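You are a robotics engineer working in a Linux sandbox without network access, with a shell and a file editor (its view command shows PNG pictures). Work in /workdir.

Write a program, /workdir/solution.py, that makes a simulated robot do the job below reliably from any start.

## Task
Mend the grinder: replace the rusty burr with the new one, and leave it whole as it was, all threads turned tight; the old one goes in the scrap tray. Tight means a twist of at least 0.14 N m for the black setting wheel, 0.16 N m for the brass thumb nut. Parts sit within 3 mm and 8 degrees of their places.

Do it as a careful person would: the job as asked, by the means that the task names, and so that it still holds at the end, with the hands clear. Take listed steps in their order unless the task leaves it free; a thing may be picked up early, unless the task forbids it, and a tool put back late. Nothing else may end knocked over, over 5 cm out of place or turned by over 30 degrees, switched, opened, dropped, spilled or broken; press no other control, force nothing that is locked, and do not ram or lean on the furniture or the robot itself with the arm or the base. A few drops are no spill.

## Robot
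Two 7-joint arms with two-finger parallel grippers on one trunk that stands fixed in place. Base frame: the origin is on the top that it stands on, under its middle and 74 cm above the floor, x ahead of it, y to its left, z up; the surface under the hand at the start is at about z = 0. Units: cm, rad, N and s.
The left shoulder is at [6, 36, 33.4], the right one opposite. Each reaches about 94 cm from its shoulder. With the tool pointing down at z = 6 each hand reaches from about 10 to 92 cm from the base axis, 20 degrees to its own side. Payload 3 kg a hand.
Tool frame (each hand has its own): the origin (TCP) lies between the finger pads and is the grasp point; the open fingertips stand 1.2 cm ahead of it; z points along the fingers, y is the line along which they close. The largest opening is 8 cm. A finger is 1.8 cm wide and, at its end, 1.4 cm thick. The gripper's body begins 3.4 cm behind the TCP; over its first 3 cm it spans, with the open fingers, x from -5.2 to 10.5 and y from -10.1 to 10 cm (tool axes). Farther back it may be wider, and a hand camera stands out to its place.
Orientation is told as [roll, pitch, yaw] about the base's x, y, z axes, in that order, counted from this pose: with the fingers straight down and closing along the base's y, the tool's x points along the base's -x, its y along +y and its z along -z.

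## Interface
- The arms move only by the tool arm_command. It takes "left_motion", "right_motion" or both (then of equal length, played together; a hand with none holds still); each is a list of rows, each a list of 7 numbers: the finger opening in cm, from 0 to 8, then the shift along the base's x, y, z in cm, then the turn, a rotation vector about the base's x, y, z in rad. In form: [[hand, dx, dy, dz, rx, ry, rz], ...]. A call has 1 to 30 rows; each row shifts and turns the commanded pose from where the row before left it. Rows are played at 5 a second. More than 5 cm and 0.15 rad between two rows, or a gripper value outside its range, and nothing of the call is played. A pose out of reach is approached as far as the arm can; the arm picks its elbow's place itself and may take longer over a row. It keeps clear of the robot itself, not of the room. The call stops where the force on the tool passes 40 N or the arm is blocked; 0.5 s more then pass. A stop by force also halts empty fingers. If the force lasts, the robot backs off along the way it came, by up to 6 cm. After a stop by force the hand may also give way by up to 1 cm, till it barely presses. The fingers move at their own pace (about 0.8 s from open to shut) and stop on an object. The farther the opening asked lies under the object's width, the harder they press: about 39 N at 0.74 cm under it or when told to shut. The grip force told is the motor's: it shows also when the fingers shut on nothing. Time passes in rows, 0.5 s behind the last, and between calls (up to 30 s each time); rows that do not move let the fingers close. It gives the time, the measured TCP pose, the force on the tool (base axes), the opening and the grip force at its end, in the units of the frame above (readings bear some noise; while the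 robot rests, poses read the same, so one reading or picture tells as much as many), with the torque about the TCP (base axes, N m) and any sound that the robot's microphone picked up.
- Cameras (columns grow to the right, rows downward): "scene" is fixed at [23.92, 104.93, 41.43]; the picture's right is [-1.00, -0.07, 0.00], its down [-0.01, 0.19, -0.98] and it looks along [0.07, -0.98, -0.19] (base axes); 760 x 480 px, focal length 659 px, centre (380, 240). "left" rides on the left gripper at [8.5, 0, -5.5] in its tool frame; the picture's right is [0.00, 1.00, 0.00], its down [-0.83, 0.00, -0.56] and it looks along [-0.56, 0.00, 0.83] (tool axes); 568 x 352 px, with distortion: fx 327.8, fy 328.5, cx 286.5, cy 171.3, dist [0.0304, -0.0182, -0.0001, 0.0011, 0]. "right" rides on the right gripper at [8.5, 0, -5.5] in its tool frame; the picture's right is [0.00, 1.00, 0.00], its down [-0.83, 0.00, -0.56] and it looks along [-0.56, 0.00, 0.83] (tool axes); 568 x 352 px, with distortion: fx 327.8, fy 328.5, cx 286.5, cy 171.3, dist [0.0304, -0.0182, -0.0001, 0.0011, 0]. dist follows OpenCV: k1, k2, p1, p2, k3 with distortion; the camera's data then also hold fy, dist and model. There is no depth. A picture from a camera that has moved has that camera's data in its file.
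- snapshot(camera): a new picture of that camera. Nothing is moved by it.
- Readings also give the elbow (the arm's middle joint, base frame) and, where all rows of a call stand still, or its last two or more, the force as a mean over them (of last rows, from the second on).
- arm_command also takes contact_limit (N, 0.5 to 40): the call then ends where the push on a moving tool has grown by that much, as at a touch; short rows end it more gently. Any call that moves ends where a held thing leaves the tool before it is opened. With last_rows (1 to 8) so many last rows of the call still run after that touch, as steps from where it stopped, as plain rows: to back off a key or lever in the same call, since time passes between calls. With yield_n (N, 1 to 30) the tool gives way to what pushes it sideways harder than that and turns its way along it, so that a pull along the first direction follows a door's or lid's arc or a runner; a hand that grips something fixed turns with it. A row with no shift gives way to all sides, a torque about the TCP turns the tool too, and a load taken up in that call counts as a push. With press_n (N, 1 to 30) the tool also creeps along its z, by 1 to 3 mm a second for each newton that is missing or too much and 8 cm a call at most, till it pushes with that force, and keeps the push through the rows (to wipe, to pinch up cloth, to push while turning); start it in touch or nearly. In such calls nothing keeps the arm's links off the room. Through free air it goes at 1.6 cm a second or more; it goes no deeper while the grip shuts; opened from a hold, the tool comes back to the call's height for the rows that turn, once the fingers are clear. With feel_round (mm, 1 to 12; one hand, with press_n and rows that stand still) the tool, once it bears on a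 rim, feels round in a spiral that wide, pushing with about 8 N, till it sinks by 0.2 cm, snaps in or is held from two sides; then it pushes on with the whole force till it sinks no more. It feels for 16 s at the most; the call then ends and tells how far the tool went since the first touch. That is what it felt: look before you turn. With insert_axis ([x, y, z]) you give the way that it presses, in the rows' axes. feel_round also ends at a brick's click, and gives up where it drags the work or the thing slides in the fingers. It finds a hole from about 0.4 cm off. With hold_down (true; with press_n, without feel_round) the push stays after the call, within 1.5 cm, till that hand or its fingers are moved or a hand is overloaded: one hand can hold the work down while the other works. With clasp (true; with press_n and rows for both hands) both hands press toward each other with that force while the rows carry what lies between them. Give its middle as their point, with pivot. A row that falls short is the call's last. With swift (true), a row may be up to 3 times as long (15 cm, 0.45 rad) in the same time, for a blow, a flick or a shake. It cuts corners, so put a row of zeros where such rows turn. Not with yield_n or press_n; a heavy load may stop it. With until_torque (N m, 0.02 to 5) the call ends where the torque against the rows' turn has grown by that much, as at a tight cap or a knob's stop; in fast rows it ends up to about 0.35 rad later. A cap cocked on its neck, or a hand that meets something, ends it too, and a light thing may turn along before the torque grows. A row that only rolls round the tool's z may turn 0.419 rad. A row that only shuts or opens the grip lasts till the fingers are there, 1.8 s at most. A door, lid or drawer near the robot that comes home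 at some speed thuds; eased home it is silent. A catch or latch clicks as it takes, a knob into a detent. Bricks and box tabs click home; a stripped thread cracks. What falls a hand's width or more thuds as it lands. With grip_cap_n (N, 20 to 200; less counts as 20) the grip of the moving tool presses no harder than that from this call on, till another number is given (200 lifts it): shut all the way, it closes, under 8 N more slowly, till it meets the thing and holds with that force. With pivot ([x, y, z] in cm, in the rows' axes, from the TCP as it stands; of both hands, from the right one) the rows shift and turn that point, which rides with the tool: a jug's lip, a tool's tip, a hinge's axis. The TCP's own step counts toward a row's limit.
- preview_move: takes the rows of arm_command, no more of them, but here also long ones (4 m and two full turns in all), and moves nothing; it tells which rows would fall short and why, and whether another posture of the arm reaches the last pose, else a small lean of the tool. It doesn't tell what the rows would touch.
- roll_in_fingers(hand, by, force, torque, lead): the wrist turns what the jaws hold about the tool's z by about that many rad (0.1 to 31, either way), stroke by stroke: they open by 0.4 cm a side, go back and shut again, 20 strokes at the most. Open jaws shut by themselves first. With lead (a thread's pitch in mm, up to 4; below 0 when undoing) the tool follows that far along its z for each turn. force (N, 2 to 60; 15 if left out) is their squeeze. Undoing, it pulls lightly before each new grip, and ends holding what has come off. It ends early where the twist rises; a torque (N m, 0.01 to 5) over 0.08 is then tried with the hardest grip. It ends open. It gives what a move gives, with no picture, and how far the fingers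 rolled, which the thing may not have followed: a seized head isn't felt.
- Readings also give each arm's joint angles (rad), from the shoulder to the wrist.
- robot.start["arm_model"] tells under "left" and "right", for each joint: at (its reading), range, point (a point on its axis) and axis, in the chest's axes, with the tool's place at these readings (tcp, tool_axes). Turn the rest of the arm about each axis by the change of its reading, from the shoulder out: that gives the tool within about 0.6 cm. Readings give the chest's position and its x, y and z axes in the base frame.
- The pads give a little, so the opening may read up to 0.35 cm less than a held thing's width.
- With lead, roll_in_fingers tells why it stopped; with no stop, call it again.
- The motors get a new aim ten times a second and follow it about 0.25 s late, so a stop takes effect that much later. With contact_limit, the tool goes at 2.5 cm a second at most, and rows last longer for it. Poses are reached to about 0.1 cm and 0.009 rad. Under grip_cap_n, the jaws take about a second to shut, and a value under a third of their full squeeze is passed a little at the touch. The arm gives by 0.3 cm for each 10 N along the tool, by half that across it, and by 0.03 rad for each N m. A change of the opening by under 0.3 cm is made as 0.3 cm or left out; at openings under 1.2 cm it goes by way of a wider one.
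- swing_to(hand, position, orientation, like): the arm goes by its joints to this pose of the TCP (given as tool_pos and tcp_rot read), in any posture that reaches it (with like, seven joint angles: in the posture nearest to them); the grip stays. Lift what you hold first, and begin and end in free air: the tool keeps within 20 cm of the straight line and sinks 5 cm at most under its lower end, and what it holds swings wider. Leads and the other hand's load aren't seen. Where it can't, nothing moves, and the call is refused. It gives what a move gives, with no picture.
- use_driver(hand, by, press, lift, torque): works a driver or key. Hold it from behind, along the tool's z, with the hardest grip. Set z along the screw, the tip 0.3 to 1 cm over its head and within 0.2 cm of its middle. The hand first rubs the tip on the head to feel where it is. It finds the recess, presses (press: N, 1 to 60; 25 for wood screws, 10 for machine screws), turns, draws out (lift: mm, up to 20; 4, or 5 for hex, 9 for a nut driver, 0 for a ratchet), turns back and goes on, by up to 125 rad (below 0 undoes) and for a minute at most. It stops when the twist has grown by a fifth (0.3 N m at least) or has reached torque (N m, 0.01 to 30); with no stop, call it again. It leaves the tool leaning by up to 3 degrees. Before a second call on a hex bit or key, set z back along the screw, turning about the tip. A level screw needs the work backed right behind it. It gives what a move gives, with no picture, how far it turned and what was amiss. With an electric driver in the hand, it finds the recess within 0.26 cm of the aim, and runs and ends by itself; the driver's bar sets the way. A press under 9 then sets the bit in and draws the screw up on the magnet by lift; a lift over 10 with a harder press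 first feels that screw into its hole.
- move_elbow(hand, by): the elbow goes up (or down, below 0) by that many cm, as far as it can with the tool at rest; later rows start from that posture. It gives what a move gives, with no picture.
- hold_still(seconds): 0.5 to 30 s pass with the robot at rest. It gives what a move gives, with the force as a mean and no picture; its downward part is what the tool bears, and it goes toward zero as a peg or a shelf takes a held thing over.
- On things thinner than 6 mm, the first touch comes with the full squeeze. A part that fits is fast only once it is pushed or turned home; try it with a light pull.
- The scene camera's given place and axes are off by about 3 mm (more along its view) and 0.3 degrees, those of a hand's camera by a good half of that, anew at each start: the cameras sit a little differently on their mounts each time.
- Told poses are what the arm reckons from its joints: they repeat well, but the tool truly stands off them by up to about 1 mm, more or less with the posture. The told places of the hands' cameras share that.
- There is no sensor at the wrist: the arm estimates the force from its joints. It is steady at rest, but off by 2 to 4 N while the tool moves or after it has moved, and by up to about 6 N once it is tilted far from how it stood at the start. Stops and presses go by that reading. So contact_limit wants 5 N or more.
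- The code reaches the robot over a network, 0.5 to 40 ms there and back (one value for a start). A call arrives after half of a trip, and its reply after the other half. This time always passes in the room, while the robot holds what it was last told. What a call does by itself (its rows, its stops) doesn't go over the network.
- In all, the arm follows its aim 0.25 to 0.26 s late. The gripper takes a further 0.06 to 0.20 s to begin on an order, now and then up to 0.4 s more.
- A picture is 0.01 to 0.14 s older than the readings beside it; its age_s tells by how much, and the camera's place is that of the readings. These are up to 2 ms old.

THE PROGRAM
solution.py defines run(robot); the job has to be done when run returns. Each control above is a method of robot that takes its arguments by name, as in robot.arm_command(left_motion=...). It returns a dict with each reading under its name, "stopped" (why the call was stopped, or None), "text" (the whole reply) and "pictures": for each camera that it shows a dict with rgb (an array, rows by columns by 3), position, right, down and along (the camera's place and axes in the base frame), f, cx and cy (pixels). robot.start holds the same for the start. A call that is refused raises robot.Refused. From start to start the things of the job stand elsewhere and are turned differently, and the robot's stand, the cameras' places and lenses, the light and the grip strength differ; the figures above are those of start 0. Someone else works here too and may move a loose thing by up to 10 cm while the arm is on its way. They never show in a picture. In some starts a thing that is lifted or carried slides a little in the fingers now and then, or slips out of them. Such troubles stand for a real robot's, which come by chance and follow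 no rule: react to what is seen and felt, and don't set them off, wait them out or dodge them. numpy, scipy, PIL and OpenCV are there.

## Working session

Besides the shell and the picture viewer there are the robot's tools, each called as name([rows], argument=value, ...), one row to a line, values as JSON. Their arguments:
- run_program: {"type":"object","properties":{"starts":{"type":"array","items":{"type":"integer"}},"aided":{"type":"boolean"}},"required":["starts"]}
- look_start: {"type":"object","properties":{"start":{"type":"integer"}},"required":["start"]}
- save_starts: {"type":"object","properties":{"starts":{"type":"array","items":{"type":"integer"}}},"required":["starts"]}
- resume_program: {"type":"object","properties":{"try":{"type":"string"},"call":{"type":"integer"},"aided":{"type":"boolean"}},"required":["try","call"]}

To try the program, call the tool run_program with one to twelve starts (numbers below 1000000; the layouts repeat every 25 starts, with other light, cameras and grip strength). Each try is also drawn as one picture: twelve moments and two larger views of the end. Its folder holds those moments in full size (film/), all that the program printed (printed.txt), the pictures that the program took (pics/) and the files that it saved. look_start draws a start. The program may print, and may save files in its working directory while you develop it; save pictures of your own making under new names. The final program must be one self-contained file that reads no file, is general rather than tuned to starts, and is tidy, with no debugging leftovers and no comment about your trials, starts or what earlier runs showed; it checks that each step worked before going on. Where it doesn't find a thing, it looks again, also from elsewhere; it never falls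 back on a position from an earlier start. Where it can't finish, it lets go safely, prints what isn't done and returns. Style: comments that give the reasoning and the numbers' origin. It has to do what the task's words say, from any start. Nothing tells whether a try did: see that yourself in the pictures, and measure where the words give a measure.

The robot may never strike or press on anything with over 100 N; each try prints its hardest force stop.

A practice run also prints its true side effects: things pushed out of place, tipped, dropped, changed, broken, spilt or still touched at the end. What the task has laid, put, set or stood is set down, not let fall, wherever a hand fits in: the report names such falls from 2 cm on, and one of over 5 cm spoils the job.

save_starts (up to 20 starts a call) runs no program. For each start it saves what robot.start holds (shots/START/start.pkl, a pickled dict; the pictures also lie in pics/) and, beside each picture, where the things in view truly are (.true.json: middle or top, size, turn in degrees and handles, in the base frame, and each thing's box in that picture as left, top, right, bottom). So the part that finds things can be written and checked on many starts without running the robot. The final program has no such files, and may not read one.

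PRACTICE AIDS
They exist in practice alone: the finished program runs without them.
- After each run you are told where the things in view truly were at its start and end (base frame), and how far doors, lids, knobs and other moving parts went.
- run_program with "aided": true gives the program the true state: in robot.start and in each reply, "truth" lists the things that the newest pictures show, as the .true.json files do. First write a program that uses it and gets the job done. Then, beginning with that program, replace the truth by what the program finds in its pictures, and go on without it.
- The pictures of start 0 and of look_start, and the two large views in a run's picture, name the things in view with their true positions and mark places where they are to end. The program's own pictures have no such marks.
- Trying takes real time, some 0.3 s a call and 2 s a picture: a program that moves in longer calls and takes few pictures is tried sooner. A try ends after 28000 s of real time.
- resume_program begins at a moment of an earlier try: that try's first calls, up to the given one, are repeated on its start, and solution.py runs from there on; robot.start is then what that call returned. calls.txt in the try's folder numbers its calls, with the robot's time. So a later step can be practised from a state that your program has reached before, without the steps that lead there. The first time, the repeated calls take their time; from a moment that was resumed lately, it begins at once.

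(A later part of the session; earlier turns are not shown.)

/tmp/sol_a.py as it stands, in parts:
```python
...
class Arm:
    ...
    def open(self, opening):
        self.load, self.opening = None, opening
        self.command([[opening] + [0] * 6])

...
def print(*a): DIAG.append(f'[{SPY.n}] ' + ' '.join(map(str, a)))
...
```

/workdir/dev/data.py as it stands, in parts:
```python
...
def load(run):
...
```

run_program(starts=[50,51,52,53,54,55,57,58,59,60,62,63], aided=true)

```text
start 50: the program ran to its end; ended at 633 s after 489 calls; force stops 0; side effects: none; picture: runs/027_start50/film.png
truly, at the start (base frame, cm): grinder body middle [27.8, 21.3, 8.3], turned -150.0 degrees; new burr middle [52.1, 23.2, 1.9], turned -162.0 degrees; brass hopper middle [27.8, 21.3, 10.0], turned -150.0 degrees; crank middle [24.7, 19.5, 16.3], turned -150.0 degrees; black setting wheel middle [27.8, 21.3, 13.7], turned -150.0 degrees; brass thumb nut middle [27.8, 21.3, 16.4], turned -150.0 degrees; rusty burr middle [27.8, 21.3, 9.0], turned -150.0 degrees; scrap top [18.2, -8.4, 0.4], turned -134.0 degrees; coffee maker brew button middle [69.7, -16.6, 37.2], slid to -0.0 (shut 0.0, open 0.3); coffee maker lid middle [78.6, -11.9, 39.9], turned to -0.0 degrees (shut 0.0, open 85.0); spice grinder leaflet middle [56.0, 0.4, 13.3], turned -130.0 degrees; capsule coffee maker middle [73.5, -16.9, 28.5], turned 135.0 degrees; coffee maker water tank middle [66.6, -23.9, 27.7], turned 135.0 degrees
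truly, at the end (base frame, cm): grinder body middle [27.8, 21.3, 8.3], turned -150.0 degrees; new burr middle [27.8, 21.3, 9.0], turned 32.0 degrees; brass hopper middle [27.8, 21.4, 10.0], turned -150.0 degrees; crank middle [24.7, 19.5, 16.3], turned -151.0 degrees; black setting wheel middle [27.8, 21.3, 13.7], turned -24.0 degrees; brass thumb nut middle [27.8, 21.3, 16.4], turned 145.0 degrees; rusty burr middle [17.4, -8.9, 1.7], turned -148.0 degrees; scrap top [18.2, -8.4, 0.4], turned -134.0 degrees; spares board middle [51.2, 25.5, 0.5], turned -144.0 degrees; spice grinder leaflet middle [56.0, 0.4, 13.3], turned -130.0 degrees; scrap tray middle [18.2, -8.4, 1.1], turned -134.0 degrees
truly, parts that move: coffee maker brew button slides from 0 (shut) to 3 (open) mm: -0 at the start, -0 to -0 on the way, -0 at the end; coffee maker lid turns from 0 (shut) to 85 (open) degrees: -0 at the start, -0 to -0 on the way, -0 at the end; capsule coffee maker socket switch turns from -9 (shut) to 9 (open) degrees: 9 at the start, 9 to 9 on the way, 9 at the end
DONE cpu 35

start 51: the program ran to its end; ended at 647 s after 493 calls; force stops 0; side effects: none; picture: runs/027_start51/film.png
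truly, at the start (base frame, cm): grinder body middle [27.5, -7.2, 8.3], turned -39.0 degrees; new burr middle [11.5, 5.5, 1.9], turned -62.0 degrees; brass hopper middle [27.5, -7.2, 10.0], turned -39.0 degrees; crank middle [30.4, -9.5, 16.3], turned -39.0 degrees; black setting wheel middle [27.5, -7.2, 13.7], turned -39.0 degrees; brass thumb nut middle [27.5, -7.2, 16.4], turned -39.0 degrees; scrap top [53.4, -27.3, 0.4], turned -39.0 degrees; coffee maker brew button middle [59.0, 27.2, 37.2], slid to -0.0 (shut 0.0, open 0.3); coffee maker water tank middle [66.3, 24.2, 27.7], turned -135.0 degrees; coffee maker power button middle [63.3, 31.5, 37.2], slid to -0.0 (shut 0.0, open 0.3); capsule coffee maker middle [59.4, 31.1, 28.5], turned -135.0 degrees; spice grinder leaflet middle [51.6, 3.9, 13.3], turned -42.0 degrees; coffee maker lid middle [54.3, 36.2, 39.9], turned to -0.0 degrees (shut 0.0, open 85.0); capsule coffee maker cord middle [78.0, 20.0, 18.9]
truly, at the end (base frame, cm): grinder body middle [27.5, -7.2, 8.3], turned -39.0 degrees; new burr middle [27.5, -7.2, 9.0], turned -91.0 degrees; brass hopper middle [27.5, -7.2, 10.0], turned -40.0 degrees; crank middle [30.3, -9.5, 16.3], turned -40.0 degrees; black setting wheel middle [27.5, -7.2, 13.7], turned 96.0 degrees; brass thumb nut middle [27.5, -7.2, 16.4], turned 142.0 degrees; rusty burr middle [53.0, -27.1, 1.7], turned -129.0 degrees; scrap top [53.4, -27.3, 0.4], turned -39.0 degrees; spares board middle [11.5, 5.5, 0.5], turned -62.0 degrees; spice grinder leaflet middle [51.6, 3.9, 13.3], turned -42.0 degrees
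truly, parts that move: coffee maker brew button slides from 0 (shut) to 3 (open) mm: -0 at the start, -0 to -0 on the way, -0 at the end; coffee maker power button slides from 0 (shut) to 3 (open) mm: -0 at the start, -0 to -0 on the way, -0 at the end; coffee maker lid turns from 0 (shut) to 85 (open) degrees: -0 at the start, -0 to -0 on the way, -0 at the end
DONE cpu 36

start 52: the program ran to its end; ended at 652 s after 488 calls; force stops 0; side effects: none; picture: runs/027_start52/film.png
truly, at the start (base frame, cm): grinder body middle [29.0, -6.2, 8.3], turned -48.0 degrees; new burr middle [14.1, 4.2, 1.9], turned 8.0 degrees; brass hopper middle [29.0, -6.2, 10.0], turned -48.0 degrees; crank middle [31.4, -8.9, 16.3], turned -48.0 degrees; black setting wheel middle [29.0, -6.2, 13.7], turned -48.0 degrees; brass thumb nut middle [29.0, -6.2, 16.4], turned -48.0 degrees; scrap top [53.0, -26.3, 0.4], turned -16.0 degrees; capsule coffee maker socket switch middle [81.7, 17.8, 30.9], turned to 9.0 degrees (shut -9.0, open 9.0); coffee maker water tank middle [66.3, 24.2, 27.7], turned -135.0 degrees; coffee maker brew button middle [59.0, 27.2, 37.2], slid to -0.0 (shut 0.0, open 0.3); capsule coffee maker plug middle [83.0, 20.2, 27.5], turned -135.0 degrees; capsule coffee maker cord middle [78.0, 20.0, 18.9]; capsule coffee maker middle [59.4, 31.1, 28.5], turned -135.0 degrees; spice grinder leaflet middle [54.1, 2.2, 13.3], turned -50.0 degrees; coffee maker lid middle [54.4, 36.2, 39.9], turned to -0.0 degrees (shut 0.0, open 85.0); frother jug middle [74.2, 40.2, 26.0], turned 45.0 degrees
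truly, at the end (base frame, cm): grinder body middle [29.0, -6.2, 8.3], turned -48.0 degrees; new burr middle [29.0, -6.2, 9.0], turned 113.0 degrees; brass hopper middle [29.0, -6.3, 10.0], turned -48.0 degrees; crank middle [31.1, -9.1, 16.3], turned -53.0 degrees; black setting wheel middle [29.0, -6.2, 13.7], turned -21.0 degrees; brass thumb nut middle [29.0, -6.2, 16.4], turned -60.0 degrees; rusty burr middle [53.0, -26.0, 1.7], turned -47.0 degrees; scrap top [53.0, -26.3, 0.4], turned -16.0 degrees; spice grinder leaflet middle [54.1, 2.2, 13.3], turned -50.0 degrees; spares board middle [13.7, 7.6, 0.5], turned -46.0 degrees; coffee maker brew button middle [59.0, 27.2, 37.2], slid to -0.0 (shut 0.0, open 0.3); scrap tray middle [53.0, -26.3, 1.1], turned -16.0 degrees; capsule coffee maker middle [59.4, 31.1, 28.5], turned -135.0 degrees
truly, parts that move: capsule coffee maker socket switch turns from -9 (shut) to 9 (open) degrees: 9 at the start, 9 to 9 on the way, 9 at the end; coffee maker brew button slides from 0 (shut) to 3 (open) mm: -0 at the start, -0 to -0 on the way, -0 at the end; coffee maker lid turns from 0 (shut) to 85 (open) degrees: -0 at the start, -0 to -0 on the way, -0 at the end
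DONE cpu 45

start 53: the program ran to its end; ended at 785 s after 610 calls; force stops 0; side effects: none; picture: runs/027_start53/film.png
truly, at the start (base frame, cm): grinder body middle [25.0, -4.4, 8.3], turned -97.0 degrees; new burr middle [9.8, 8.4, 1.9], turned -47.0 degrees; brass hopper middle [25.0, -4.4, 10.0], turned -97.0 degrees; crank middle [24.5, -8.1, 16.3], turned -97.0 degrees; black setting wheel middle [25.0, -4.4, 13.7], turned -97.0 degrees; brass thumb nut middle [25.0, -4.4, 16.4], turned -97.0 degrees; scrap top [52.8, -26.1, 0.4], turned -43.0 degrees; coffee maker brew button middle [59.0, 27.2, 37.2], slid to -0.0 (shut 0.0, open 0.3); coffee maker water tank middle [66.3, 24.2, 27.7], turned -135.0 degrees; spice grinder leaflet middle [53.8, 1.3, 13.3], turned -40.0 degrees; capsule coffee maker middle [59.4, 31.1, 28.5], turned -135.0 degrees; coffee maker lid middle [54.3, 36.2, 39.9], turned to -0.0 degrees (shut 0.0, open 85.0); capsule coffee maker socket switch middle [81.7, 17.8, 30.9], turned to 9.0 degrees (shut -9.0, open 9.0); capsule coffee maker cord middle [78.0, 20.0, 18.9]; capsule coffee maker plug middle [83.0, 20.2, 27.5], turned -135.0 degrees
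truly, at the end (base frame, cm): grinder body middle [25.0, -4.4, 8.3], turned -98.0 degrees; new burr middle [25.0, -4.4, 9.0], turned -77.0 degrees; brass hopper middle [25.0, -4.5, 10.0], turned -98.0 degrees; crank middle [24.5, -8.0, 16.3], turned -99.0 degrees; black setting wheel middle [25.0, -4.4, 13.7], turned -92.0 degrees; brass thumb nut middle [25.0, -4.4, 16.4], turned 179.0 degrees; rusty burr middle [53.4, -25.4, 1.7], turned 140.0 degrees; scrap top [52.8, -26.1, 0.4], turned -43.0 degrees; spares board middle [12.6, 9.8, 0.5], turned -23.0 degrees; spice grinder leaflet middle [53.8, 1.3, 13.3], turned -40.0 degrees; coffee maker brew button middle [59.0, 27.2, 37.2], slid to -0.0 (shut 0.0, open 0.3)
truly, parts that move: coffee maker brew button slides from 0 (shut) to 3 (open) mm: -0 at the start, -0 to -0 on the way, -0 at the end; coffee maker lid turns from 0 (shut) to 85 (open) degrees: -0 at the start, -0 to -0 on the way, -0 at the end; capsule coffee maker socket switch turns from -9 (shut) to 9 (open) degrees: 9 at the start, 9 to 9 on the way, 9 at the end
DONE cpu 77

start 54: the program ran to its end; ended at 58 s after 39 calls; force stops 0; side effects: none; picture: runs/027_start54/film.png
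truly, at the start (base frame, cm): grinder body middle [20.9, -10.7, 8.3], turned -76.0 degrees; new burr middle [16.6, 7.0, 1.9], turned -99.0 degrees; brass hopper middle [20.9, -10.7, 10.0], turned -76.0 degrees; crank middle [21.8, -14.2, 16.3], turned -76.0 degrees; black setting wheel middle [20.9, -10.7, 13.7], turned -76.0 degrees; brass thumb nut middle [20.9, -10.7, 16.4], turned -76.0 degrees; scrap top [52.5, -27.0, 0.4], turned -58.0 degrees; coffee maker brew button middle [59.0, 27.2, 37.2], slid to -0.0 (shut 0.0, open 0.3); spice grinder leaflet middle [53.5, 3.5, 13.3], turned -43.0 degrees; coffee maker water tank middle [66.3, 24.2, 27.7], turned -135.0 degrees; capsule coffee maker middle [59.4, 31.1, 28.5], turned -135.0 degrees; capsule coffee maker socket switch middle [81.7, 17.8, 30.9], turned to 9.0 degrees (shut -9.0, open 9.0); coffee maker lid middle [54.4, 36.2, 39.9], turned to -0.0 degrees (shut 0.0, open 85.0)
truly, at the end (base frame, cm): grinder body middle [20.9, -10.7, 8.3], turned -76.0 degrees; new burr middle [16.6, 7.0, 1.9], turned -99.0 degrees; brass hopper middle [20.9, -10.7, 10.0], turned -76.0 degrees; crank middle [21.8, -14.2, 16.3], turned -76.0 degrees; black setting wheel middle [20.9, -10.7, 13.7], turned -76.0 degrees; brass thumb nut middle [20.9, -10.7, 16.4], turned -76.0 degrees; rusty burr middle [20.9, -10.7, 9.0], turned -76.0 degrees; scrap top [52.5, -27.0, 0.4], turned -58.0 degrees; spares board middle [13.7, 7.2, 0.5], turned -30.0 degrees; spice grinder leaflet middle [53.5, 3.5, 13.3], turned -43.0 degrees; scrap tray middle [52.5, -27.0, 1.1], turned -58.0 degrees
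truly, parts that move: coffee maker brew button slides from 0 (shut) to 3 (open) mm: -0 at the start, -0 to -0 on the way, -0 at the end; capsule coffee maker socket switch turns from -9 (shut) to 9 (open) degrees: 9 at the start, 9 to 9 on the way, 9 at the end; coffee maker lid turns from 0 (shut) to 85 (open) degrees: -0 at the start, -0 to -0 on the way, -0 at the end
STOPPED find the things: the grinder does not show where it was found

start 55: the program ran to its end; ended at 704 s after 517 calls; force stops 0; side effects: none; picture: runs/027_start55/film.png
truly, at the start (base frame, cm): grinder body middle [11.9, 15.6, 8.3], turned -116.0 degrees; new burr middle [31.6, 32.9, 1.9], turned 3.0 degrees; brass hopper middle [11.9, 15.6, 10.0], turned -116.0 degrees; crank middle [10.4, 12.3, 16.3], turned -116.0 degrees; black setting wheel middle [11.9, 15.6, 13.7], turned -116.0 degrees; brass thumb nut middle [11.9, 15.6, 16.4], turned -116.0 degrees; rusty burr middle [11.9, 15.6, 9.0], turned -116.0 degrees; scrap top [31.9, -22.7, 0.4], turned -89.0 degrees; spice grinder leaflet middle [55.0, 3.0, 13.3], turned -89.0 degrees; coffee maker brew button middle [76.0, 12.5, 37.2], slid to -0.0 (shut 0.0, open 0.3); coffee maker water tank middle [79.0, 5.2, 27.7], turned 180.0 degrees; capsule coffee maker middle [79.0, 15.0, 28.5], turned 180.0 degrees; coffee maker lid middle [79.0, 22.1, 39.9], turned to -0.0 degrees (shut 0.0, open 85.0); mild coffee capsule middle [75.6, 40.4, 18.8], turned 179.0 degrees; mild coffee capsule middle [75.7, 44.2, 18.8], turned 179.0 degrees; capsule coffee maker cord middle [84.3, -6.0, 18.9]
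truly, at the end (base frame, cm): grinder body middle [11.9, 15.6, 8.3], turned -117.0 degrees; new burr middle [11.9, 15.6, 9.0], turned 48.0 degrees; brass hopper middle [11.8, 15.6, 10.0], turned -116.0 degrees; crank middle [9.9, 12.5, 16.3], turned -123.0 degrees; black setting wheel middle [11.9, 15.6, 13.7], turned -60.0 degrees; brass thumb nut middle [11.9, 15.6, 16.4], turned -91.0 degrees; rusty burr middle [31.4, -22.5, 1.7], turned -133.0 degrees; scrap top [31.9, -22.7, 0.4], turned -89.0 degrees; spares board middle [29.3, 32.7, 0.5], turned -124.0 degrees
truly, parts that move: coffee maker brew button slides from 0 (shut) to 3 (open) mm: -0 at the start, -0 to -0 on the way, -0 at the end; coffee maker lid turns from 0 (shut) to 85 (open) degrees: -0 at the start, -0 to -0 on the way, -0 at the end
DONE cpu 52

start 57: the program ran to its end; ended at 716 s after 537 calls; force stops 0; side effects: none; picture: runs/027_start57/film.png
truly, at the start (base frame, cm): grinder body middle [17.4, 15.7, 8.3], turned -103.0 degrees; new burr middle [28.5, 29.0, 1.9], turned -52.0 degrees; brass hopper middle [17.4, 15.7, 10.0], turned -103.0 degrees; crank middle [16.6, 12.1, 16.3], turned -103.0 degrees; black setting wheel middle [17.4, 15.7, 13.7], turned -103.0 degrees; brass thumb nut middle [17.4, 15.7, 16.4], turned -103.0 degrees; rusty burr middle [17.4, 15.7, 9.0], turned -103.0 degrees; scrap top [32.0, -19.0, 0.4], turned -90.0 degrees; coffee maker brew button middle [76.0, 12.5, 37.2], slid to -0.0 (shut 0.0, open 0.3); coffee maker lid middle [79.0, 22.1, 39.9], turned to -0.0 degrees (shut 0.0, open 85.0); coffee maker water tank middle [79.0, 5.2, 27.7], turned 180.0 degrees; spice grinder leaflet middle [54.8, 8.1, 13.3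], turned -87.0 degrees; mild coffee capsule middle [75.6, 40.4, 18.8], turned 179.0 degrees; mild coffee capsule middle [75.7, 44.2, 18.8], turned 179.0 degrees; capsule coffee maker middle [79.0, 15.0, 28.5], turned 180.0 degrees; dark coffee capsule middle [79.5, 40.5, 18.8], turned 180.0 degrees
truly, at the end (base frame, cm): grinder body middle [17.4, 15.6, 8.3], turned -104.0 degrees; new burr middle [17.4, 15.6, 9.0], turned -119.0 degrees; brass hopper middle [17.3, 15.6, 10.0], turned -104.0 degrees; crank middle [16.5, 12.1, 16.3], turned -105.0 degrees; black setting wheel middle [17.4, 15.6, 13.7], turned 57.0 degrees; brass thumb nut middle [17.4, 15.6, 16.4], turned -66.0 degrees; rusty burr middle [31.3, -18.8, 1.7], turned -149.0 degrees; scrap top [32.0, -19.0, 0.4], turned -90.0 degrees; spares board middle [28.9, 31.4, 0.5], turned -86.0 degrees; spice grinder leaflet middle [54.8, 8.1, 13.3], turned -87.0 degrees; scrap tray middle [32.0, -19.0, 1.1], turned -90.0 degrees
truly, parts that move: coffee maker brew button slides from 0 (shut) to 3 (open) mm: -0 at the start, -0 to -0 on the way, -0 at the end; coffee maker lid turns from 0 (shut) to 85 (open) degrees: -0 at the start, -0 to -0 on the way, -0 at the end
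DONE cpu 38

start 58: the program ran to its end; ended at 635 s after 485 calls; force stops 0; side effects: none; picture: runs/027_start58/film.png
truly, at the start (base frame, cm): grinder body middle [21.8, -12.5, 8.3], turned -96.0 degrees; new burr middle [12.2, 6.3, 1.9], turned -78.0 degrees; brass hopper middle [21.8, -12.5, 10.0], turned -96.0 degrees; crank middle [21.4, -16.1, 16.3], turned -96.0 degrees; black setting wheel middle [21.8, -12.5, 13.7], turned -96.0 degrees; brass thumb nut middle [21.8, -12.5, 16.4], turned -96.0 degrees; scrap top [52.8, -33.7, 0.4], turned -43.0 degrees; coffee maker brew button middle [59.0, 20.2, 37.2], slid to -0.0 (shut 0.0, open 0.3); spice grinder leaflet middle [47.4, 0.8, 13.3], turned -48.0 degrees; coffee maker water tank middle [66.3, 17.1, 27.7], turned -135.0 degrees; capsule coffee maker middle [59.4, 24.0, 28.5], turned -135.0 degrees; coffee maker lid middle [54.3, 29.1, 39.9], turned to -0.0 degrees (shut 0.0, open 85.0); capsule coffee maker socket switch middle [81.7, 10.8, 30.9], turned to 9.0 degrees (shut -9.0, open 9.0); capsule coffee maker cord middle [78.0, 12.9, 18.9]; capsule coffee maker plug middle [83.0, 13.1, 27.5], turned -135.0 degrees
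truly, at the end (base frame, cm): grinder body middle [21.8, -12.5, 8.3], turned -97.0 degrees; new burr middle [21.8, -12.5, 9.0], turned -78.0 degrees; brass hopper middle [21.8, -12.5, 10.0], turned -97.0 degrees; crank middle [21.3, -16.1, 16.3], turned -98.0 degrees; black setting wheel middle [21.8, -12.5, 13.7], turned 150.0 degrees; brass thumb nut middle [21.8, -12.5, 16.4], turned -9.0 degrees; rusty burr middle [52.7, -33.5, 1.7], turned 154.0 degrees; scrap top [52.8, -33.7, 0.4], turned -43.0 degrees; spice grinder leaflet middle [47.4, 0.8, 13.3], turned -48.0 degrees; spares board middle [13.4, 4.9, 0.5], turned -55.0 degrees
truly, parts that move: coffee maker brew button slides from 0 (shut) to 3 (open) mm: -0 at the start, -0 to -0 on the way, -0 at the end; coffee maker lid turns from 0 (shut) to 85 (open) degrees: -0 at the start, -0 to -0 on the way, -0 at the end; capsule coffee maker socket switch turns from -9 (shut) to 9 (open) degrees: 9 at the start, 9 to 9 on the way, 9 at the end
DONE cpu 37

start 59: the program ran to its end; ended at 620 s after 487 calls; force stops 0; side effects: none; picture: runs/027_start59/film.png
truly, at the start (base frame, cm): grinder body middle [21.8, -8.7, 8.3], turned -82.0 degrees; new burr middle [10.1, 11.2, 1.9], turned -115.0 degrees; brass hopper middle [21.8, -8.7, 10.0], turned -82.0 degrees; crank middle [22.4, -12.3, 16.3], turned -82.0 degrees; black setting wheel middle [21.8, -8.7, 13.7], turned -82.0 degrees; brass thumb nut middle [21.8, -8.7, 16.4], turned -82.0 degrees; scrap top [53.4, -28.4, 0.4], turned -55.0 degrees; spice grinder leaflet middle [51.4, 4.5, 13.3], turned -47.0 degrees; coffee maker brew button middle [59.0, 27.2, 37.2], slid to -0.0 (shut 0.0, open 0.3); coffee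 maker water tank middle [66.3, 24.2, 27.7], turned -135.0 degrees; capsule coffee maker middle [59.4, 31.1, 28.5], turned -135.0 degrees; capsule coffee maker socket switch middle [81.7, 17.8, 30.9], turned to 9.0 degrees (shut -9.0, open 9.0); coffee maker lid middle [54.4, 36.2, 39.9], turned to -0.0 degrees (shut 0.0, open 85.0); capsule coffee maker cord middle [78.0, 20.0, 18.9]; capsule coffee maker plug middle [83.0, 20.2, 27.5], turned -135.0 degrees
truly, at the end (base frame, cm): grinder body middle [21.8, -8.7, 8.3], turned -82.0 degrees; new burr middle [21.8, -8.7, 9.0], turned -115.0 degrees; brass hopper middle [21.8, -8.7, 10.0], turned -82.0 degrees; crank middle [22.0, -12.4, 16.3], turned -88.0 degrees; black setting wheel middle [21.8, -8.7, 13.7], turned 67.0 degrees; brass thumb nut middle [21.8, -8.7, 16.4], turned -9.0 degrees; rusty burr middle [53.8, -28.5, 1.7], turned -175.0 degrees; scrap top [53.4, -28.4, 0.4], turned -55.0 degrees; spares board middle [11.9, 12.8, 0.5], turned -28.0 degrees; spice grinder leaflet middle [51.4, 4.5, 13.3], turned -47.0 degrees
truly, parts that move: coffee maker brew button slides from 0 (shut) to 3 (open) mm: -0 at the start, -0 to -0 on the way, -0 at the end; capsule coffee maker socket switch turns from -9 (shut) to 9 (open) degrees: 9 at the start, 9 to 9 on the way, 9 at the end; coffee maker lid turns from 0 (shut) to 85 (open) degrees: -0 at the start, -0 to -0 on the way, -0 at the end
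DONE cpu 35

start 60: the program ran to its end; ended at 678 s after 504 calls; force stops 0; side effects: none; picture: runs/027_start60/film.png
truly, at the start (base frame, cm): grinder body middle [22.4, 20.1, 8.3], turned -57.0 degrees; new burr middle [41.5, 36.8, 1.9], turned 155.0 degrees; brass hopper middle [22.4, 20.1, 10.0], turned -57.0 degrees; crank middle [24.4, 17.0, 16.3], turned -57.0 degrees; black setting wheel middle [22.4, 20.1, 13.7], turned -57.0 degrees; brass thumb nut middle [22.4, 20.1, 16.4], turned -57.0 degrees; scrap top [37.7, -19.0, 0.4], turned -94.0 degrees; mild coffee capsule middle [80.6, 45.4, 18.8], turned 179.0 degrees; mild coffee capsule middle [80.7, 49.2, 18.8], turned 179.0 degrees; coffee maker lid middle [84.0, 27.1, 39.9], turned to -0.0 degrees (shut 0.0, open 85.0); coffee maker brew button middle [81.0, 17.5, 37.2], slid to -0.0 (shut 0.0, open 0.3); dark coffee capsule middle [84.5, 45.5, 18.8], turned 180.0 degrees; capsule tray middle [84.0, 47.0, 18.3], turned 180.0 degrees; dark coffee capsule middle [84.5, 49.2, 18.8], turned 179.0 degrees; spice grinder leaflet middle [59.2, 15.2, 13.3], turned -99.0 degrees; coffee maker water tank middle [84.0, 10.2, 27.7], turned 180.0 degrees
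truly, at the end (base frame, cm): grinder body middle [22.4, 20.1, 8.3], turned -57.0 degrees; new burr middle [22.4, 20.0, 9.0], turned 50.0 degrees; brass hopper middle [22.5, 20.1, 10.0], turned -57.0 degrees; crank middle [24.2, 16.9, 16.3], turned -61.0 degrees; black setting wheel middle [22.4, 20.1, 13.7], turned -23.0 degrees; brass thumb nut middle [22.4, 20.1, 16.4], turned -67.0 degrees; rusty burr middle [37.7, -19.1, 1.7], turned -33.0 degrees; scrap top [37.7, -19.0, 0.4], turned -94.0 degrees; spares board middle [38.7, 35.1, 0.5], turned -98.0 degrees; spice grinder leaflet middle [59.2, 15.2, 13.3], turned -99.0 degrees
truly, parts that move: coffee maker lid turns from 0 (shut) to 85 (open) degrees: -0 at the start, -0 to -0 on the way, -0 at the end; coffee maker brew button slides from 0 (shut) to 3 (open) mm: -0 at the start, -0 to -0 on the way, -0 at the end
DONE cpu 35

start 62: the program ran to its end; ended at 680 s after 529 calls; force stops 0; side effects: none; picture: runs/027_start62/film.png
truly, at the start (base frame, cm): grinder body middle [16.9, 13.0, 8.3], turned -92.0 degrees; new burr middle [27.8, 31.8, 1.9], turned -73.0 degrees; brass hopper middle [16.9, 13.0, 10.0], turned -92.0 degrees; crank middle [16.8, 9.3, 16.3], turned -92.0 degrees; black setting wheel middle [16.9, 13.0, 13.7], turned -92.0 degrees; brass thumb nut middle [16.9, 13.0, 16.4], turned -92.0 degrees; rusty burr middle [16.9, 13.0, 9.0], turned -92.0 degrees; scrap top [33.4, -20.2, 0.4], turned -98.0 degrees; mild coffee capsule middle [75.6, 40.4, 18.8], turned 179.0 degrees; mild coffee capsule middle [75.7, 44.2, 18.8], turned 179.0 degrees; dark coffee capsule middle [79.5, 40.5, 18.8], turned 180.0 degrees; capsule tray middle [79.0,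 42.0, 18.3], turned 180.0 degrees; capsule coffee maker middle [79.0, 15.0, 28.5], turned 180.0 degrees; dark coffee capsule middle [79.5, 44.2, 18.8], turned 179.0 degrees; dark coffee capsule middle [83.2, 40.4, 18.8], turned 179.0 degrees; dark coffee capsule middle [83.2, 44.2, 18.8], turned 180.0 degrees
truly, at the end (base frame, cm): grinder body middle [16.8, 13.0, 8.3], turned -93.0 degrees; new burr middle [16.8, 13.0, 9.0], turned -76.0 degrees; brass hopper middle [16.9, 13.0, 10.0], turned -93.0 degrees; crank middle [16.6, 9.4, 16.3], turned -94.0 degrees; black setting wheel middle [16.8, 13.0, 13.7], turned -7.0 degrees; brass thumb nut middle [16.8, 13.0, 16.4], turned -47.0 degrees; rusty burr middle [33.1, -19.7, 1.7], turned -172.0 degrees; scrap top [33.4, -20.2, 0.4], turned -98.0 degrees; spares board middle [29.0, 31.0, 0.5], turned -83.0 degrees; scrap tray middle [33.4, -20.2, 1.1], turned -98.0 degrees; spice grinder leaflet middle [57.1, 8.5, 13.3], turned -90.0 degrees
DONE cpu 35

start 63: the program ran to its end; ended at 687 s after 515 calls; force stops 0; side effects: none; picture: runs/027_start63/film.png
truly, at the start (base frame, cm): grinder body middle [13.2, 16.3, 8.3], turned -138.0 degrees; new burr middle [36.5, 33.0, 1.9], turned 69.0 degrees; brass hopper middle [13.2, 16.3, 10.0], turned -138.0 degrees; crank middle [10.5, 13.9, 16.3], turned -138.0 degrees; black setting wheel middle [13.2, 16.3, 13.7], turned -138.0 degrees; brass thumb nut middle [13.2, 16.3, 16.4], turned -138.0 degrees; rusty burr middle [13.2, 16.3, 9.0], turned -138.0 degrees; scrap top [33.5, -21.4, 0.4], turned -87.0 degrees; coffee maker water tank middle [79.0, 5.2, 27.7], turned 180.0 degrees; mild coffee capsule middle [75.6, 40.4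, 18.8], turned 179.0 degrees; mild coffee capsule middle [75.7, 44.2, 18.8], turned 179.0 degrees; capsule coffee maker middle [79.0, 15.0, 28.5], turned 180.0 degrees; dark coffee capsule middle [79.5, 40.5, 18.8], turned 180.0 degrees; spice grinder leaflet middle [56.4, 5.7, 13.3], turned -90.0 degrees; dark coffee capsule middle [79.5, 44.2, 18.8], turned 179.0 degrees; capsule tray middle [79.0, 42.0, 18.3], turned 180.0 degrees
truly, at the end (base frame, cm): grinder body middle [13.2, 16.3, 8.3], turned -138.0 degrees; new burr middle [13.2, 16.2, 9.0], turned -48.0 degrees; brass hopper middle [13.2, 16.3, 10.0], turned -139.0 degrees; crank middle [10.5, 13.9, 16.3], turned -138.0 degrees; black setting wheel middle [13.2, 16.3, 13.7], turned 96.0 degrees; brass thumb nut middle [13.2, 16.3, 16.4], turned -60.0 degrees; rusty burr middle [33.3, -21.2, 1.7], turned -162.0 degrees; scrap top [33.5, -21.4, 0.4], turned -87.0 degrees; spares board middle [33.9, 32.7, 0.5], turned -104.0 degrees
DONE cpu 34
```

```bash
cd /workdir; cat /tmp/bg1.txt | cut -c1-250; for n in 50 51 52 53 54 55 57 58 59 60 62 63; do echo "== $n"; grep -v ' ok t=' runs/027_start$n/diag.txt | cut -c1-170 | head -16; done
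```

```text
28 llllllllllll WHOLE [686] DONE cpu 99 t 814 calls 686 retries 7 [('crank', [24, -20], 105), ('setting', [42, -10], 0), ('setting', [32, -17], 90), ('setting', [37, -27], 0)]
38 rrrrrrlrrrrr WHOLE [570] DONE cpu 87 t 715 calls 570 retries 5 [('crank', [37, 9], 77), ('rusty b', [22, -16], 90)]
39 lllllrrlllll WHOLE [647] DONE cpu 75 t 828 calls 647 retries 5 [('setting', [24, 13], 0), ('rusty b', [44, -22], 90), ('new bur', [29, 6], 0)]
42 rrrrrrrrrrrr WHOLE [688] DONE cpu 209 t 824 calls 688 retries 8 [('hopper', [35, -14], 180), ('rusty b', [23, -23], 120), ('hopper', [40, -3], 0), ('crank', [33, 14], 2)]
44 rrrrrrlrrrr WHOLE [530] STOPPED check the work: the hopper does not sit in its place t 677 calls 530 retries 2 [('hopper', [19, -12], 0), ('rusty b', [33, 23], 0)]
45 llllllllllll WHOLE [445] DONE cpu 30 t 584 calls 445 retries 0 []
49 lllllrrlllll WHOLE [812] DONE cpu 109 t 949 calls 812 retries 8 [('setting', [19, -11], 90), ('hopper', [35, -30], 0), ('rusty b', [32, -4], 120), ('rusty b', [20, 18], 0), ('rusty b', [33, -46], 120)]
27 llllllllllll WHOLE [609] DONE cpu 142 t 738 calls 609 retries 6 [('hopper', [39, -25], 0), ('crank', [13, -13], 105), ('crank', [16, -10], 77), ('crank', [42, -15], 105)]
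29 llllllllllll WHOLE [535] DONE cpu 66 t 670 calls 535 retries 3 [('thumb n', [34, -21], 0), ('setting', [27, -25], 0), ('thumb n', [7, -18], 0)]
31 llllllllllll WHOLE [760] DONE cpu 226 t 880 calls 760 retries 9 [('new bur', [25, 16], 90), ('new bur', [25, -21], 0), ('hopper', [14, -22], 180), ('hopper', [35, -38], 180), ('hopper', [24, -22], 180)]
32 rrrrrrlrrrrr WHOLE [544] DONE cpu 63 t 693 calls 544 retries 4 [('crank', [31, -7], 105), ('setting', [34, 20], 0), ('setting', [37, 16], 0)]
34 llllllllllll WHOLE [548] DONE cpu 81 t 679 calls 548 retries 4 [('crank', [32, -29], 2), ('rusty b', [43, -6], 120)]
== 50
[355] The setting wheel is tight after 4.3 turns, at 0.33 N m.
[479] The thumb nut is tight after 6.2 turns, at 0.29 N m.
[489] DONE cpu 35
== 51
[352] The setting wheel is tight after 4.2 turns, at 0.40 N m.
[483] The thumb nut is tight after 6.3 turns, at 0.41 N m.
[493] DONE cpu 36
== 52
[360] The setting wheel is tight after 4.2 turns, at 0.28 N m.
   stop 392 put on the crank stopped in row 2 (left hand): it sank and bears again, or is held from two sides; the comm
   low 402 see thumb nut 0.43
[478] The thumb nut is tight after 6.1 turns, at 0.46 N m.
[488] DONE cpu 45
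== 53
   stop 242 put on the new burr stopped in row 2 (left hand): it sank and bears again, or is held from two sides; the comm
   call 262 put on the hopper heard thud
   stop 262 put on the hopper stopped in row 21 (left hand): the held thing left the tool; the commanded pose is now the
[262] Trying again: the hopper slipped out of the fingers.
   recognise 276 hopper q 0.85 views 2 at [35.5 -9.1  2.8] tilt 83 yaw -9; true [35.0, -8.9, 2.7] 83 27.0
[299] Trying again: the hopper needs a fresh look.
   recognise 313 hopper q 0.85 views 2 at [ 40.4 -13.5   3.5] tilt 0 yaw 89; true [40.5, -13.5, 2.9] 0 89.0
[430] The setting wheel is tight after 4.2 turns, at 0.28 N m.
   stop 475 put on the thumb nut tight stopped in row 4 (left hand): the held thing left the tool; the commanded pose is now the 
[475] Trying again: the thumb nut slipped out of the fingers.
   recognise 489 thumb nut q 0.90 views 2 at [  8.5 -14.9   1. ] tilt 0 yaw 0; true [8.3, -14.9, 0.9] 0 -112.0
[600] The thumb nut is tight after 6.2 turns, at 0.29 N m.
[610] DONE cpu 77
== 54
   low 35 calibrate grinder 0.37
   low 35 calibrate grinder 0.38
[39] STOPPED find the things: the grinder does not show where it was found
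== 55
   stop 282 put on the hopper stopped in row 2 (right hand): it sank and bears again, or is held from two sides; the com
[373] The setting wheel is tight after 4.3 turns, at 0.33 N m.
   stop 402 put on the crank stopped in row 2 (right hand): it sank and bears again, or is held from two sides; the com
[505] The thumb nut is tight after 6.3 turns, at 0.30 N m.
[517] DONE cpu 52
== 57
   low 228 see new burr 0.20
[228] Trying again: the new burr is not where it was.
   recognise 252 new burr q 0.76 views 2 at [28.3 29.   2. ] tilt 0 yaw 7; true [28.5, 29.0, 1.9] 0 -52.0
   stop 280 put on the new burr stopped in row 2 (left hand): it sank and bears again, or is held from two sides; the comm
   stop 349 put on the setting wheel tight stopped in row 2 (right hand): it sank and bears again, or is held from two sides; the com
[407] The setting wheel is tight after 4.2 turns, at 0.38 N m.
[526] The thumb nut is tight after 6.3 turns, at 0.41 N m.
[537] DONE cpu 38
== 58
[354] The setting wheel is tight after 4.6 turns, at 0.27 N m.
   stop 383 put on the crank stopped in row 2 (left hand): it sank and bears again, or is held from two sides; the comm
[475] The thumb nut is tight after 6.2 turns, at 0.36 N m.
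[485] DONE cpu 37
== 59
[347] The setting wheel is tight after 4.1 turns, at 0.56 N m.
[477] The thumb nut is tight after 6.3 turns, at 0.47 N m.
[487] DONE cpu 35
== 60
[371] The setting wheel is tight after 4.0 turns, at 0.34 N m.
[494] The thumb nut is tight after 6.2 turns, at 0.30 N m.
[504] DONE cpu 35
== 62
   stop 236 put on the new burr stopped in row 2 (right hand): it sank and bears again, or is held from two sides; the com
[368] The setting wheel is tight after 4.4 turns, at 0.36 N m.
[518] The thumb nut is tight after 6.4 turns, at 0.27 N m.
[529] DONE cpu 35
== 63
[375] The setting wheel is tight after 4.1 turns, at 0.24 N m.
[505] The thumb nut is tight after 6.5 turns, at 0.30 N m.
[515] DONE cpu 34
```

```bash
cd /workdir; python3 - <<'EOF'
import pickle,numpy as np
for n in (52,55,59,60,50,63):
    L=pickle.load(open(f'runs/027_start{n}/log.pkl','rb'))
    print('==',n); last=None; prev=None
    for e in L:
        if 'put on the crank' in e['tag'] or 'put on the thumb' in e['tag'] or 'check' in e['tag']:
            T={t['name']:t for t in e['reply'].get('truth',[])}
            if 'crank' in T and abs(T['crank']['centre'][2]-16.3)<0.5:
                c=T['crank']; key=(c['yaw'],c['tilt'])
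                if key!=last:
                    print(e['n'],e['tag'][11:20],e['why'][-4:],'crank',c['yaw'],c['tilt'],'body',T.get('grinder body',{}).get('yaw'),'nut',T.get('brass thumb nut',{}).get('yaw'),T.get('brass thumb nut',{}).get('centre',[0]*3)[2],'Mz',e['reply'].get('left_moment',[0]*3)[2],e['reply'].get('right_moment',[0]*3)[2]); last=key
EOF
```

```text
== 52
392 crank ['put_on_shaft', 'push_home', 'feel_down', 'command'] crank -49.0 0 body -48.0 nut -11.0 0.9 Mz -0.03 -0.06
393 crank ['put_on_shaft', 'release', 'open', 'command'] crank -48.0 4 body -48.0 nut -11.0 0.9 Mz -0.05 -0.06
451 thumb nut ['screw_down', 'twist', 'roll', 'command'] crank -49.0 3 body -48.0 nut 73.0 16.5 Mz 0.06 -0.12
455 thumb nut ['screw_down', 'twist', 'roll', 'command'] crank -49.0 2 body -48.0 nut 4.0 16.5 Mz -0.08 -0.11
458 thumb nut ['screw_down', 'twist', 'roll', 'command'] crank -52.0 2 body -48.0 nut -65.0 16.5 Mz -0.08 -0.12
459 thumb nut ['screw_down', 'twist', 'open', 'command'] crank -51.0 2 body -48.0 nut -66.0 16.5 Mz -0.06 -0.12
460 thumb nut ['screw_down', 'twist', 'grip', 'command'] crank -50.0 1 body -48.0 nut -66.0 16.5 Mz -0.09 -0.12
461 thumb nut ['screw_down', 'twist', 'roll', 'command'] crank -53.0 1 body -48.0 nut -135.0 16.5 Mz -0.17 -0.12
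468 thumb nut ['screw_down', 'twist', 'roll', 'command'] crank -53.0 0 body -48.0 nut 88.0 16.5 Mz -0.2 -0.14
== 55
402 crank ['put_on_shaft', 'push_home', 'feel_down', 'command'] crank -117.0 0 body -116.0 nut -43.0 0.9 Mz -0.01 -0.01
403 crank ['put_on_shaft', 'release', 'open', 'command'] crank -116.0 4 body -116.0 nut -43.0 0.9 Mz -0.03 -0.01
441 thumb nut ['screw_down', 'twist', 'grip', 'command'] crank -117.0 4 body -116.0 nut -45.0 16.9 Mz 0.0 -0.08
443 thumb nut ['screw_down', 'twist', 'open', 'command'] crank -116.0 4 body -116.0 nut 29.0 16.9 Mz -0.01 -0.03
445 thumb nut ['screw_down', 'twist', 'grip', 'command'] crank -117.0 4 body -116.0 nut 29.0 16.9 Mz 0.01 -0.06
462 thumb nut ['screw_down', 'twist', 'roll', 'command'] crank -117.0 3 body -116.0 nut 42.0 16.5 Mz 0.03 -0.09
466 thumb nut ['screw_down', 'twist', 'roll', 'command'] crank -117.0 2 body -117.0 nut -27.0 16.5 Mz 0.0 -0.03
472 thumb nut ['screw_down', 'twist', 'roll', 'command'] crank -117.0 1 body -117.0 nut -164.0 16.5 Mz 0.01 -0.02
479 thumb nut ['screw_down', 'twist', 'roll', 'command'] crank -123.0 0 body -117.0 nut 57.0 16.5 Mz 0.01 -0.1
480 thumb nut ['screw_down', 'twist', 'open', 'command'] crank -122.0 0 body -117.0 nut 57.0 16.5 Mz 0.01 -0.09
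482 thumb nut ['screw_down', 'twist', 'roll', 'command'] crank -123.0 0 body -117.0 nut -12.0 16.5 Mz 0.0 -0.07
504 thumb nut ['screw_down', 'twist', 'roll', 'command'] crank -124.0 0 body -117.0 nut -91.0 16.4 Mz 0.02 0.28
505 thumb nut ['screw_down', 'twist', 'open', 'command'] crank -123.0 0 body -117.0 nut -91.0 16.4 Mz 0.0 -0.01
== 59
374 crank ['put_on_shaft', 'push_home', 'play', 'command'] crank -82.0 0 body -82.0 nut 40.0 0.9 Mz -0.09 -0.13
375 crank ['put_on_shaft', 'release', 'open', 'command'] crank -82.0 4 body -82.0 nut 40.0 0.9 Mz -0.09 -0.13
434 thumb nut ['screw_down', 'twist', 'roll', 'command'] crank -82.0 3 body -82.0 nut 134.0 16.5 Mz -0.17 -0.18
438 thumb nut ['screw_down', 'twist', 'roll', 'command'] crank -82.0 2 body -82.0 nut 65.0 16.5 Mz -0.05 -0.16
444 thumb nut ['screw_down', 'twist', 'roll', 'command'] crank -82.0 1 body -82.0 nut -72.0 16.5 Mz -0.08 -0.15
447 thumb nut ['screw_down', 'twist', 'roll', 'command'] crank -85.0 1 body -82.0 nut -141.0 16.5 Mz 0.03 -0.17
451 thumb nut ['screw_down', 'twist', 'roll', 'command'] crank -88.0 0 body -82.0 nut 150.0 16.5 Mz -0.12 -0.16
== 60
400 crank ['put_on_shaft', 'push_home', 'play', 'command'] crank -57.0 0 body -57.0 nut -39.0 0.9 Mz -0.01 0.11
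401 crank ['put_on_shaft', 'release', 'open', 'command'] crank -57.0 4 body -57.0 nut -39.0 0.9 Mz -0.01 0.18
461 thumb nut ['screw_down', 'twist', 'roll', 'command'] crank -58.0 3 body -57.0 nut 52.0 16.5 Mz 0.0 0.11
465 thumb nut ['screw_down', 'twist', 'roll', 'command'] crank -58.0 2 body -57.0 nut -18.0 16.5 Mz -0.01 0.03
471 thumb nut ['screw_down', 'twist', 'roll', 'command'] crank -58.0 1 body -57.0 nut -155.0 16.5 Mz -0.03 0.06
474 thumb nut ['screw_down', 'twist', 'roll', 'command'] crank -59.0 1 body -57.0 nut 137.0 16.5 Mz -0.01 -0.04
475 thumb nut ['screw_down', 'twist', 'open', 'command'] crank -58.0 1 body -57.0 nut 136.0 16.5 Mz -0.01 0.03
477 thumb nut ['screw_down', 'twist', 'grip', 'command'] crank -59.0 1 body -57.0 nut 136.0 16.5 Mz 0.0 0.15
478 thumb nut ['screw_down', 'twist', 'roll', 'command'] crank -59.0 0 body -57.0 nut 68.0 16.5 Mz -0.01 0.25
481 thumb nut ['screw_down', 'twist', 'roll', 'command'] crank -61.0 0 body -57.0 nut -1.0 16.5 Mz -0.01 0.16
== 50
384 crank ['put_on_shaft', 'push_home', 'play', 'command'] crank -149.0 0 body -150.0 nut 174.0 0.9 Mz -0.06 -0.02
385 crank ['put_on_shaft', 'release', 'open', 'command'] crank -150.0 4 body -150.0 nut 174.0 0.9 Mz -0.05 0.02
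443 thumb nut ['screw_down', 'twist', 'roll', 'command'] crank -150.0 3 body -150.0 nut -95.0 16.5 Mz -0.13 -0.06
447 thumb nut ['screw_down', 'twist', 'roll', 'command'] crank -151.0 2 body -150.0 nut -164.0 16.5 Mz -0.13 -0.17
453 thumb nut ['screw_down', 'twist', 'roll', 'command'] crank -151.0 1 body -150.0 nut 58.0 16.5 Mz -0.13 -0.13
460 thumb nut ['screw_down', 'twist', 'roll', 'command'] crank -151.0 0 body -150.0 nut -80.0 16.5 Mz -0.13 -0.06
== 63
402 crank ['put_on_shaft', 'push_home', 'play', 'command'] crank -139.0 0 body -138.0 nut -66.0 0.9 Mz -0.03 0.14
403 crank ['put_on_shaft', 'release', 'open', 'command'] crank -138.0 4 body -138.0 nut -66.0 0.9 Mz -0.04 0.15
462 thumb nut ['screw_down', 'twist', 'roll', 'command'] crank -138.0 3 body -138.0 nut 22.0 16.5 Mz -0.05 -0.02
466 thumb nut ['screw_down', 'twist', 'roll', 'command'] crank -138.0 2 body -138.0 nut -46.0 16.5 Mz -0.04 -0.11
472 thumb nut ['screw_down', 'twist', 'roll', 'command'] crank -138.0 1 body -138.0 nut 178.0 16.5 Mz -0.05 -0.09
479 thumb nut ['screw_down', 'twist', 'roll', 'command'] crank -138.0 0 body -138.0 nut 41.0 16.5 Mz -0.06 -0.09
```

```bash
cd /workdir; python3 - <<'EOF'
import pickle,numpy as np
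for n in (52,55,59,60,50,63,51,62):
    L=pickle.load(open(f'runs/027_start{n}/log.pkl','rb'))
    out=[]; 
    for a,b in zip(L,L[1:]):
        if 'put on the thumb' in a['tag'] and a['why'][-3:]==['twist','roll','command']:
            side='left' if 'left_motion' in a['kw'] else 'right'
            T={t['name']:t for t in a['reply'].get('truth',[])}
            out.append((T['brass thumb nut']['yaw'],a['reply'][side+'_moment'][2]-b['reply'][side+'_moment'][2],T['crank']['yaw']-T['grinder body']['yaw'],T['crank']['tilt']))
    y=np.degrees(np.unwrap(np.radians([o[0] for o in out][-12:]))); y-=y[-1]
    print(n,' '.join(f'{int(a)}:{o[1]:.2f}/{int(o[2])}' for a,o in zip(y,out[-12:])))
EOF
cat dev/vt.py | cut -c1-200; cat dev/data.py | cut -c1-200; ls runs/027_start54/pics | head -30
```

```text
52 264:-0.03/0 338:0.02/0 411:0.00/0 493:0.01/-1 424:-0.02/-1 355:-0.02/-4 285:-0.01/-5 217:-0.02/-5 148:-0.04/-5 79:0.03/-5 11:0.35/-5 0:0.46/-5
55 355:0.02/0 287:-0.02/0 218:0.02/0 148:-0.01/-6 79:0.03/-6 16:0.22/-6 15:0.10/-6 11:0.24/-6 0:0.30/-6 0:0.13/-6 0:0.22/-6 0:0.29/-7
59 365:0.03/0 297:-0.01/0 228:0.06/-3 159:0.08/-6 89:-0.03/-6 22:0.19/-6 22:0.15/-6 13:0.23/-6 1:0.17/-6 1:0.22/-6 1:0.28/-6 0:0.47/-6
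60 397:0.00/0 479:-0.01/-1 409:-0.04/-1 341:-0.01/-1 272:0.00/-1 204:-0.07/-2 135:0.06/-2 66:0.00/-4 7:0.25/-4 1:0.22/-4 1:0.08/-4 0:0.30/-4
50 480:0.03/0 411:-0.06/-1 342:0.00/-1 273:0.07/-1 204:0.04/-1 135:-0.02/-1 66:0.00/-1 2:0.23/-1 2:-0.07/-1 0:0.25/-1 0:0.01/-1 0:0.29/-1
63 306:0.00/0 238:-0.02/0 170:0.02/0 101:0.02/0 32:-0.04/0 0:0.00/0 0:0.25/0 0:0.19/0 0:-0.01/0 0:0.19/0 0:0.18/0 0:0.30/0
51 359:0.01/0 290:-0.03/0 222:-0.02/-1 152:-0.01/-1 84:0.02/-1 18:0.14/-1 7:0.32/-1 0:0.21/-1 0:0.13/-1 0:0.17/-1 0:-0.01/-1 0:0.41/-1
62 58:0.02/-1 2:0.19/-1 1:0.19/-1 1:0.26/-1 1:0.18/-1 0:0.17/-1 0:0.19/-1 0:0.21/-1 0:0.19/-1 0:0.21/-1 0:0.18/-1 0:0.27/-1
"""Helpers for trying the vision on stored pictures."""
import sys, importlib.util, subprocess, glob, numpy as np, cv2
sys.path.insert(0, '/workdir/dev')
from data import load
src = ''.join(open(f).read() for f in sorted(glob.glob('/workdir/dev/src/[a-z]*_*.py'), key=lambda f: f.split('/')[-1].split('_')[0]))
open('/tmp/sol_vt.py', 'w').write(src)
spec = importlib.util.spec_from_file_location('sol', '/tmp/sol_vt.py'); S = importlib.util.module_from_spec(spec); sys.modules['sol'] = S; spec.loader.exec_module(S)
np.set_printoptions(precision=2, suppress=True, linewidth=220)
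NAMES = {'grinder': 'grinder body', 'scrap tray': 'scrap tray', 'board': 'spares board', 'thumb nut': 'brass thumb nut', 'crank': 'crank',
         'setting wheel': 'black setting wheel', 'hopper': 'brass hopper', 'rusty burr': 'rusty burr', 'new burr': 'new burr'}
class FakeArm:
    def __init__(s, side): s.side = side; s.mount = np.zeros(6); s.cast = None
    def reading(s, k): return s.width
def views(D, arms=None):
    arms = arms or {h: FakeArm(h) for h in ('left', 'right')}; out = []
    for d in D:
        a = arms[d['side']]; a.tcp, a.turn, a.width = d['arm']['tcp'], d['arm']['turn'], d['arm']['width']
        v = S.View(d['pic'], a); v.d = d; out.append(v)
    return out
def things(truth):
    T = {t.name: t for t in (S.Thing('grinder', S.BODY), S.Thing('scrap tray', S.TRAY), S.Thing('board', S.BOARD), *S.make_parts())}
    for k in list(T):
        t = truth.get(NAMES[k])
        if t is None: del T[k]; continue
        c = np.array(t['centre'], float); yaw = np.radians(t['yaw'])
        if k == 'crank': c -= 3.585 * S.heading(yaw)
        c[2] = t['foot_top_z'][0]; T[k].stand(c, yaw); T[k].true_tilt = t['tilt']
    return T
PAL = dict(wood=(150, 100, 50), brass=(255, 220, 0), rust=(255, 0, 0), blue=(0, 0, 255), grey=(170, 170, 170), dark=(60, 60, 60), glare=(255, 255, 255))
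def classes(v):
    im = np.zeros(v.rgb.shape, np.uint8); im[:] = (0, 120, 0)
    for k, c in PAL.items(): im[v.colours[k] > .5] = c
    return im
def overlay(v, th, others=(), z=1, crop=None, img=None):
    im = cv2.resize((v.rgb if img is None else img).astype(np.uint8), None, fx=z, fy=z, interpolation=cv2.INTER_CUBIC)
    P, N = v.outline(th, others); px = v.project(P); e = v.edge_strength(px, N)
    for p, s in zip((px + .5) * z - .5, e):
        cv2.circle(im, tuple(np.round(p * 16).astype(int)), 16 if z > 1.5 else 10, (0, 255, 0) if s > .4 else (255, 0, 255), -1, cv2.LINE_AA, 4)
    if crop is not None:
        c = (v.project(th.world(th.shape.cloud.mean(0))) * z).astype(int)
        im = cv2.copyMakeBorder(im, crop, crop, crop, crop, cv2.BORDER_CONSTANT); c = np.clip(c, 0, np.array(im.shape[1::-1]) - 2 * crop)
        im = im[c[1]:c[1] + 2 * crop, c[0]:c[0] + 2 * crop]
    return im
def sheet(ims, cols, out='/workdir/v/m1.png', scale=1):
    h, w = max(i.shape[0] for i in ims), max(i.shape[1] for i in ims); M = np.zeros((h * -(-len(ims) // cols), w * cols, 3), np.uint8)
    for k, i in enumerate(ims): M[k // cols * h:k // cols * h + i.shape[0], k % cols * w:k % cols * w + i.shape[1]] = i
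    if scale != 1: M = cv2.resize(M, None, fx=scale, fy=scale, interpolation=cv2.INTER_AREA)
    cv2.imwrite(out, M[..., ::-1])
def stacked(T, names=None):
    g = T['grinder']; sh = S.BODY
    for k, p in T.items():
        if isinstance(p, S.Part) and S.apart(p.place, g.place) < .4 and abs(p.place[2] - p.seat) < .25: sh = sh.carrying(p.shape, p.seat)
    g.shape = sh; return g
import pickle
def calibrated(run):
    D=load(run); V=views(D); M=pickle.load(open('/workdir/v/mounts.pkl','rb'))
    for v in V: v.mount[:]=M.get((run,v.d['side']),0)
    return D,V
"""Loads the pictures of a run with their camera data, truth and the arm's state."""
import pickle, glob, os, numpy as np, cv2
def load(run):
    L = pickle.load(open(f'{run}/log.pkl', 'rb')); out = []; truth = {}
    files = sorted(f for f in glob.glob(f'{run}/pics/*.png') if not os.path.basename(f).startswith('000_'))
    files.sort(key=lambda f: int(os.path.basename(f).split('_')[0]))
    snaps = [e for e in L if e['call'] == 'snapshot']
    for e, f in zip(snaps, files):
        side = e['kw']['camera']; assert side in f, (f, side)
        pic = dict(e['cam'][side], rgb=cv2.imread(f)[..., ::-1].copy())
        now = {t['name']: t for t in e['reply'].get('truth', [])}
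        truth = {**truth, **now}
        out.append(dict(file=f, side=side, pic=pic, now=now, truth=truth, arm=e['arms'][side], tag=e['tag'], belief=e['belief'], n=e['n'], why=e.get('why')))
    return out
000_left.json
000_left.png
000_right.json
000_right.png
000_scene.json
000_scene.png
006_left.json
006_left.png
007_right.json
007_right.png
010_left.json
010_left.png
011_right.json
011_right.png
026_left.json
026_left.png
030_left.json
030_left.png
035_left.json
035_left.png
039_left.json
039_left.png
042_left.json
042_left.png
```

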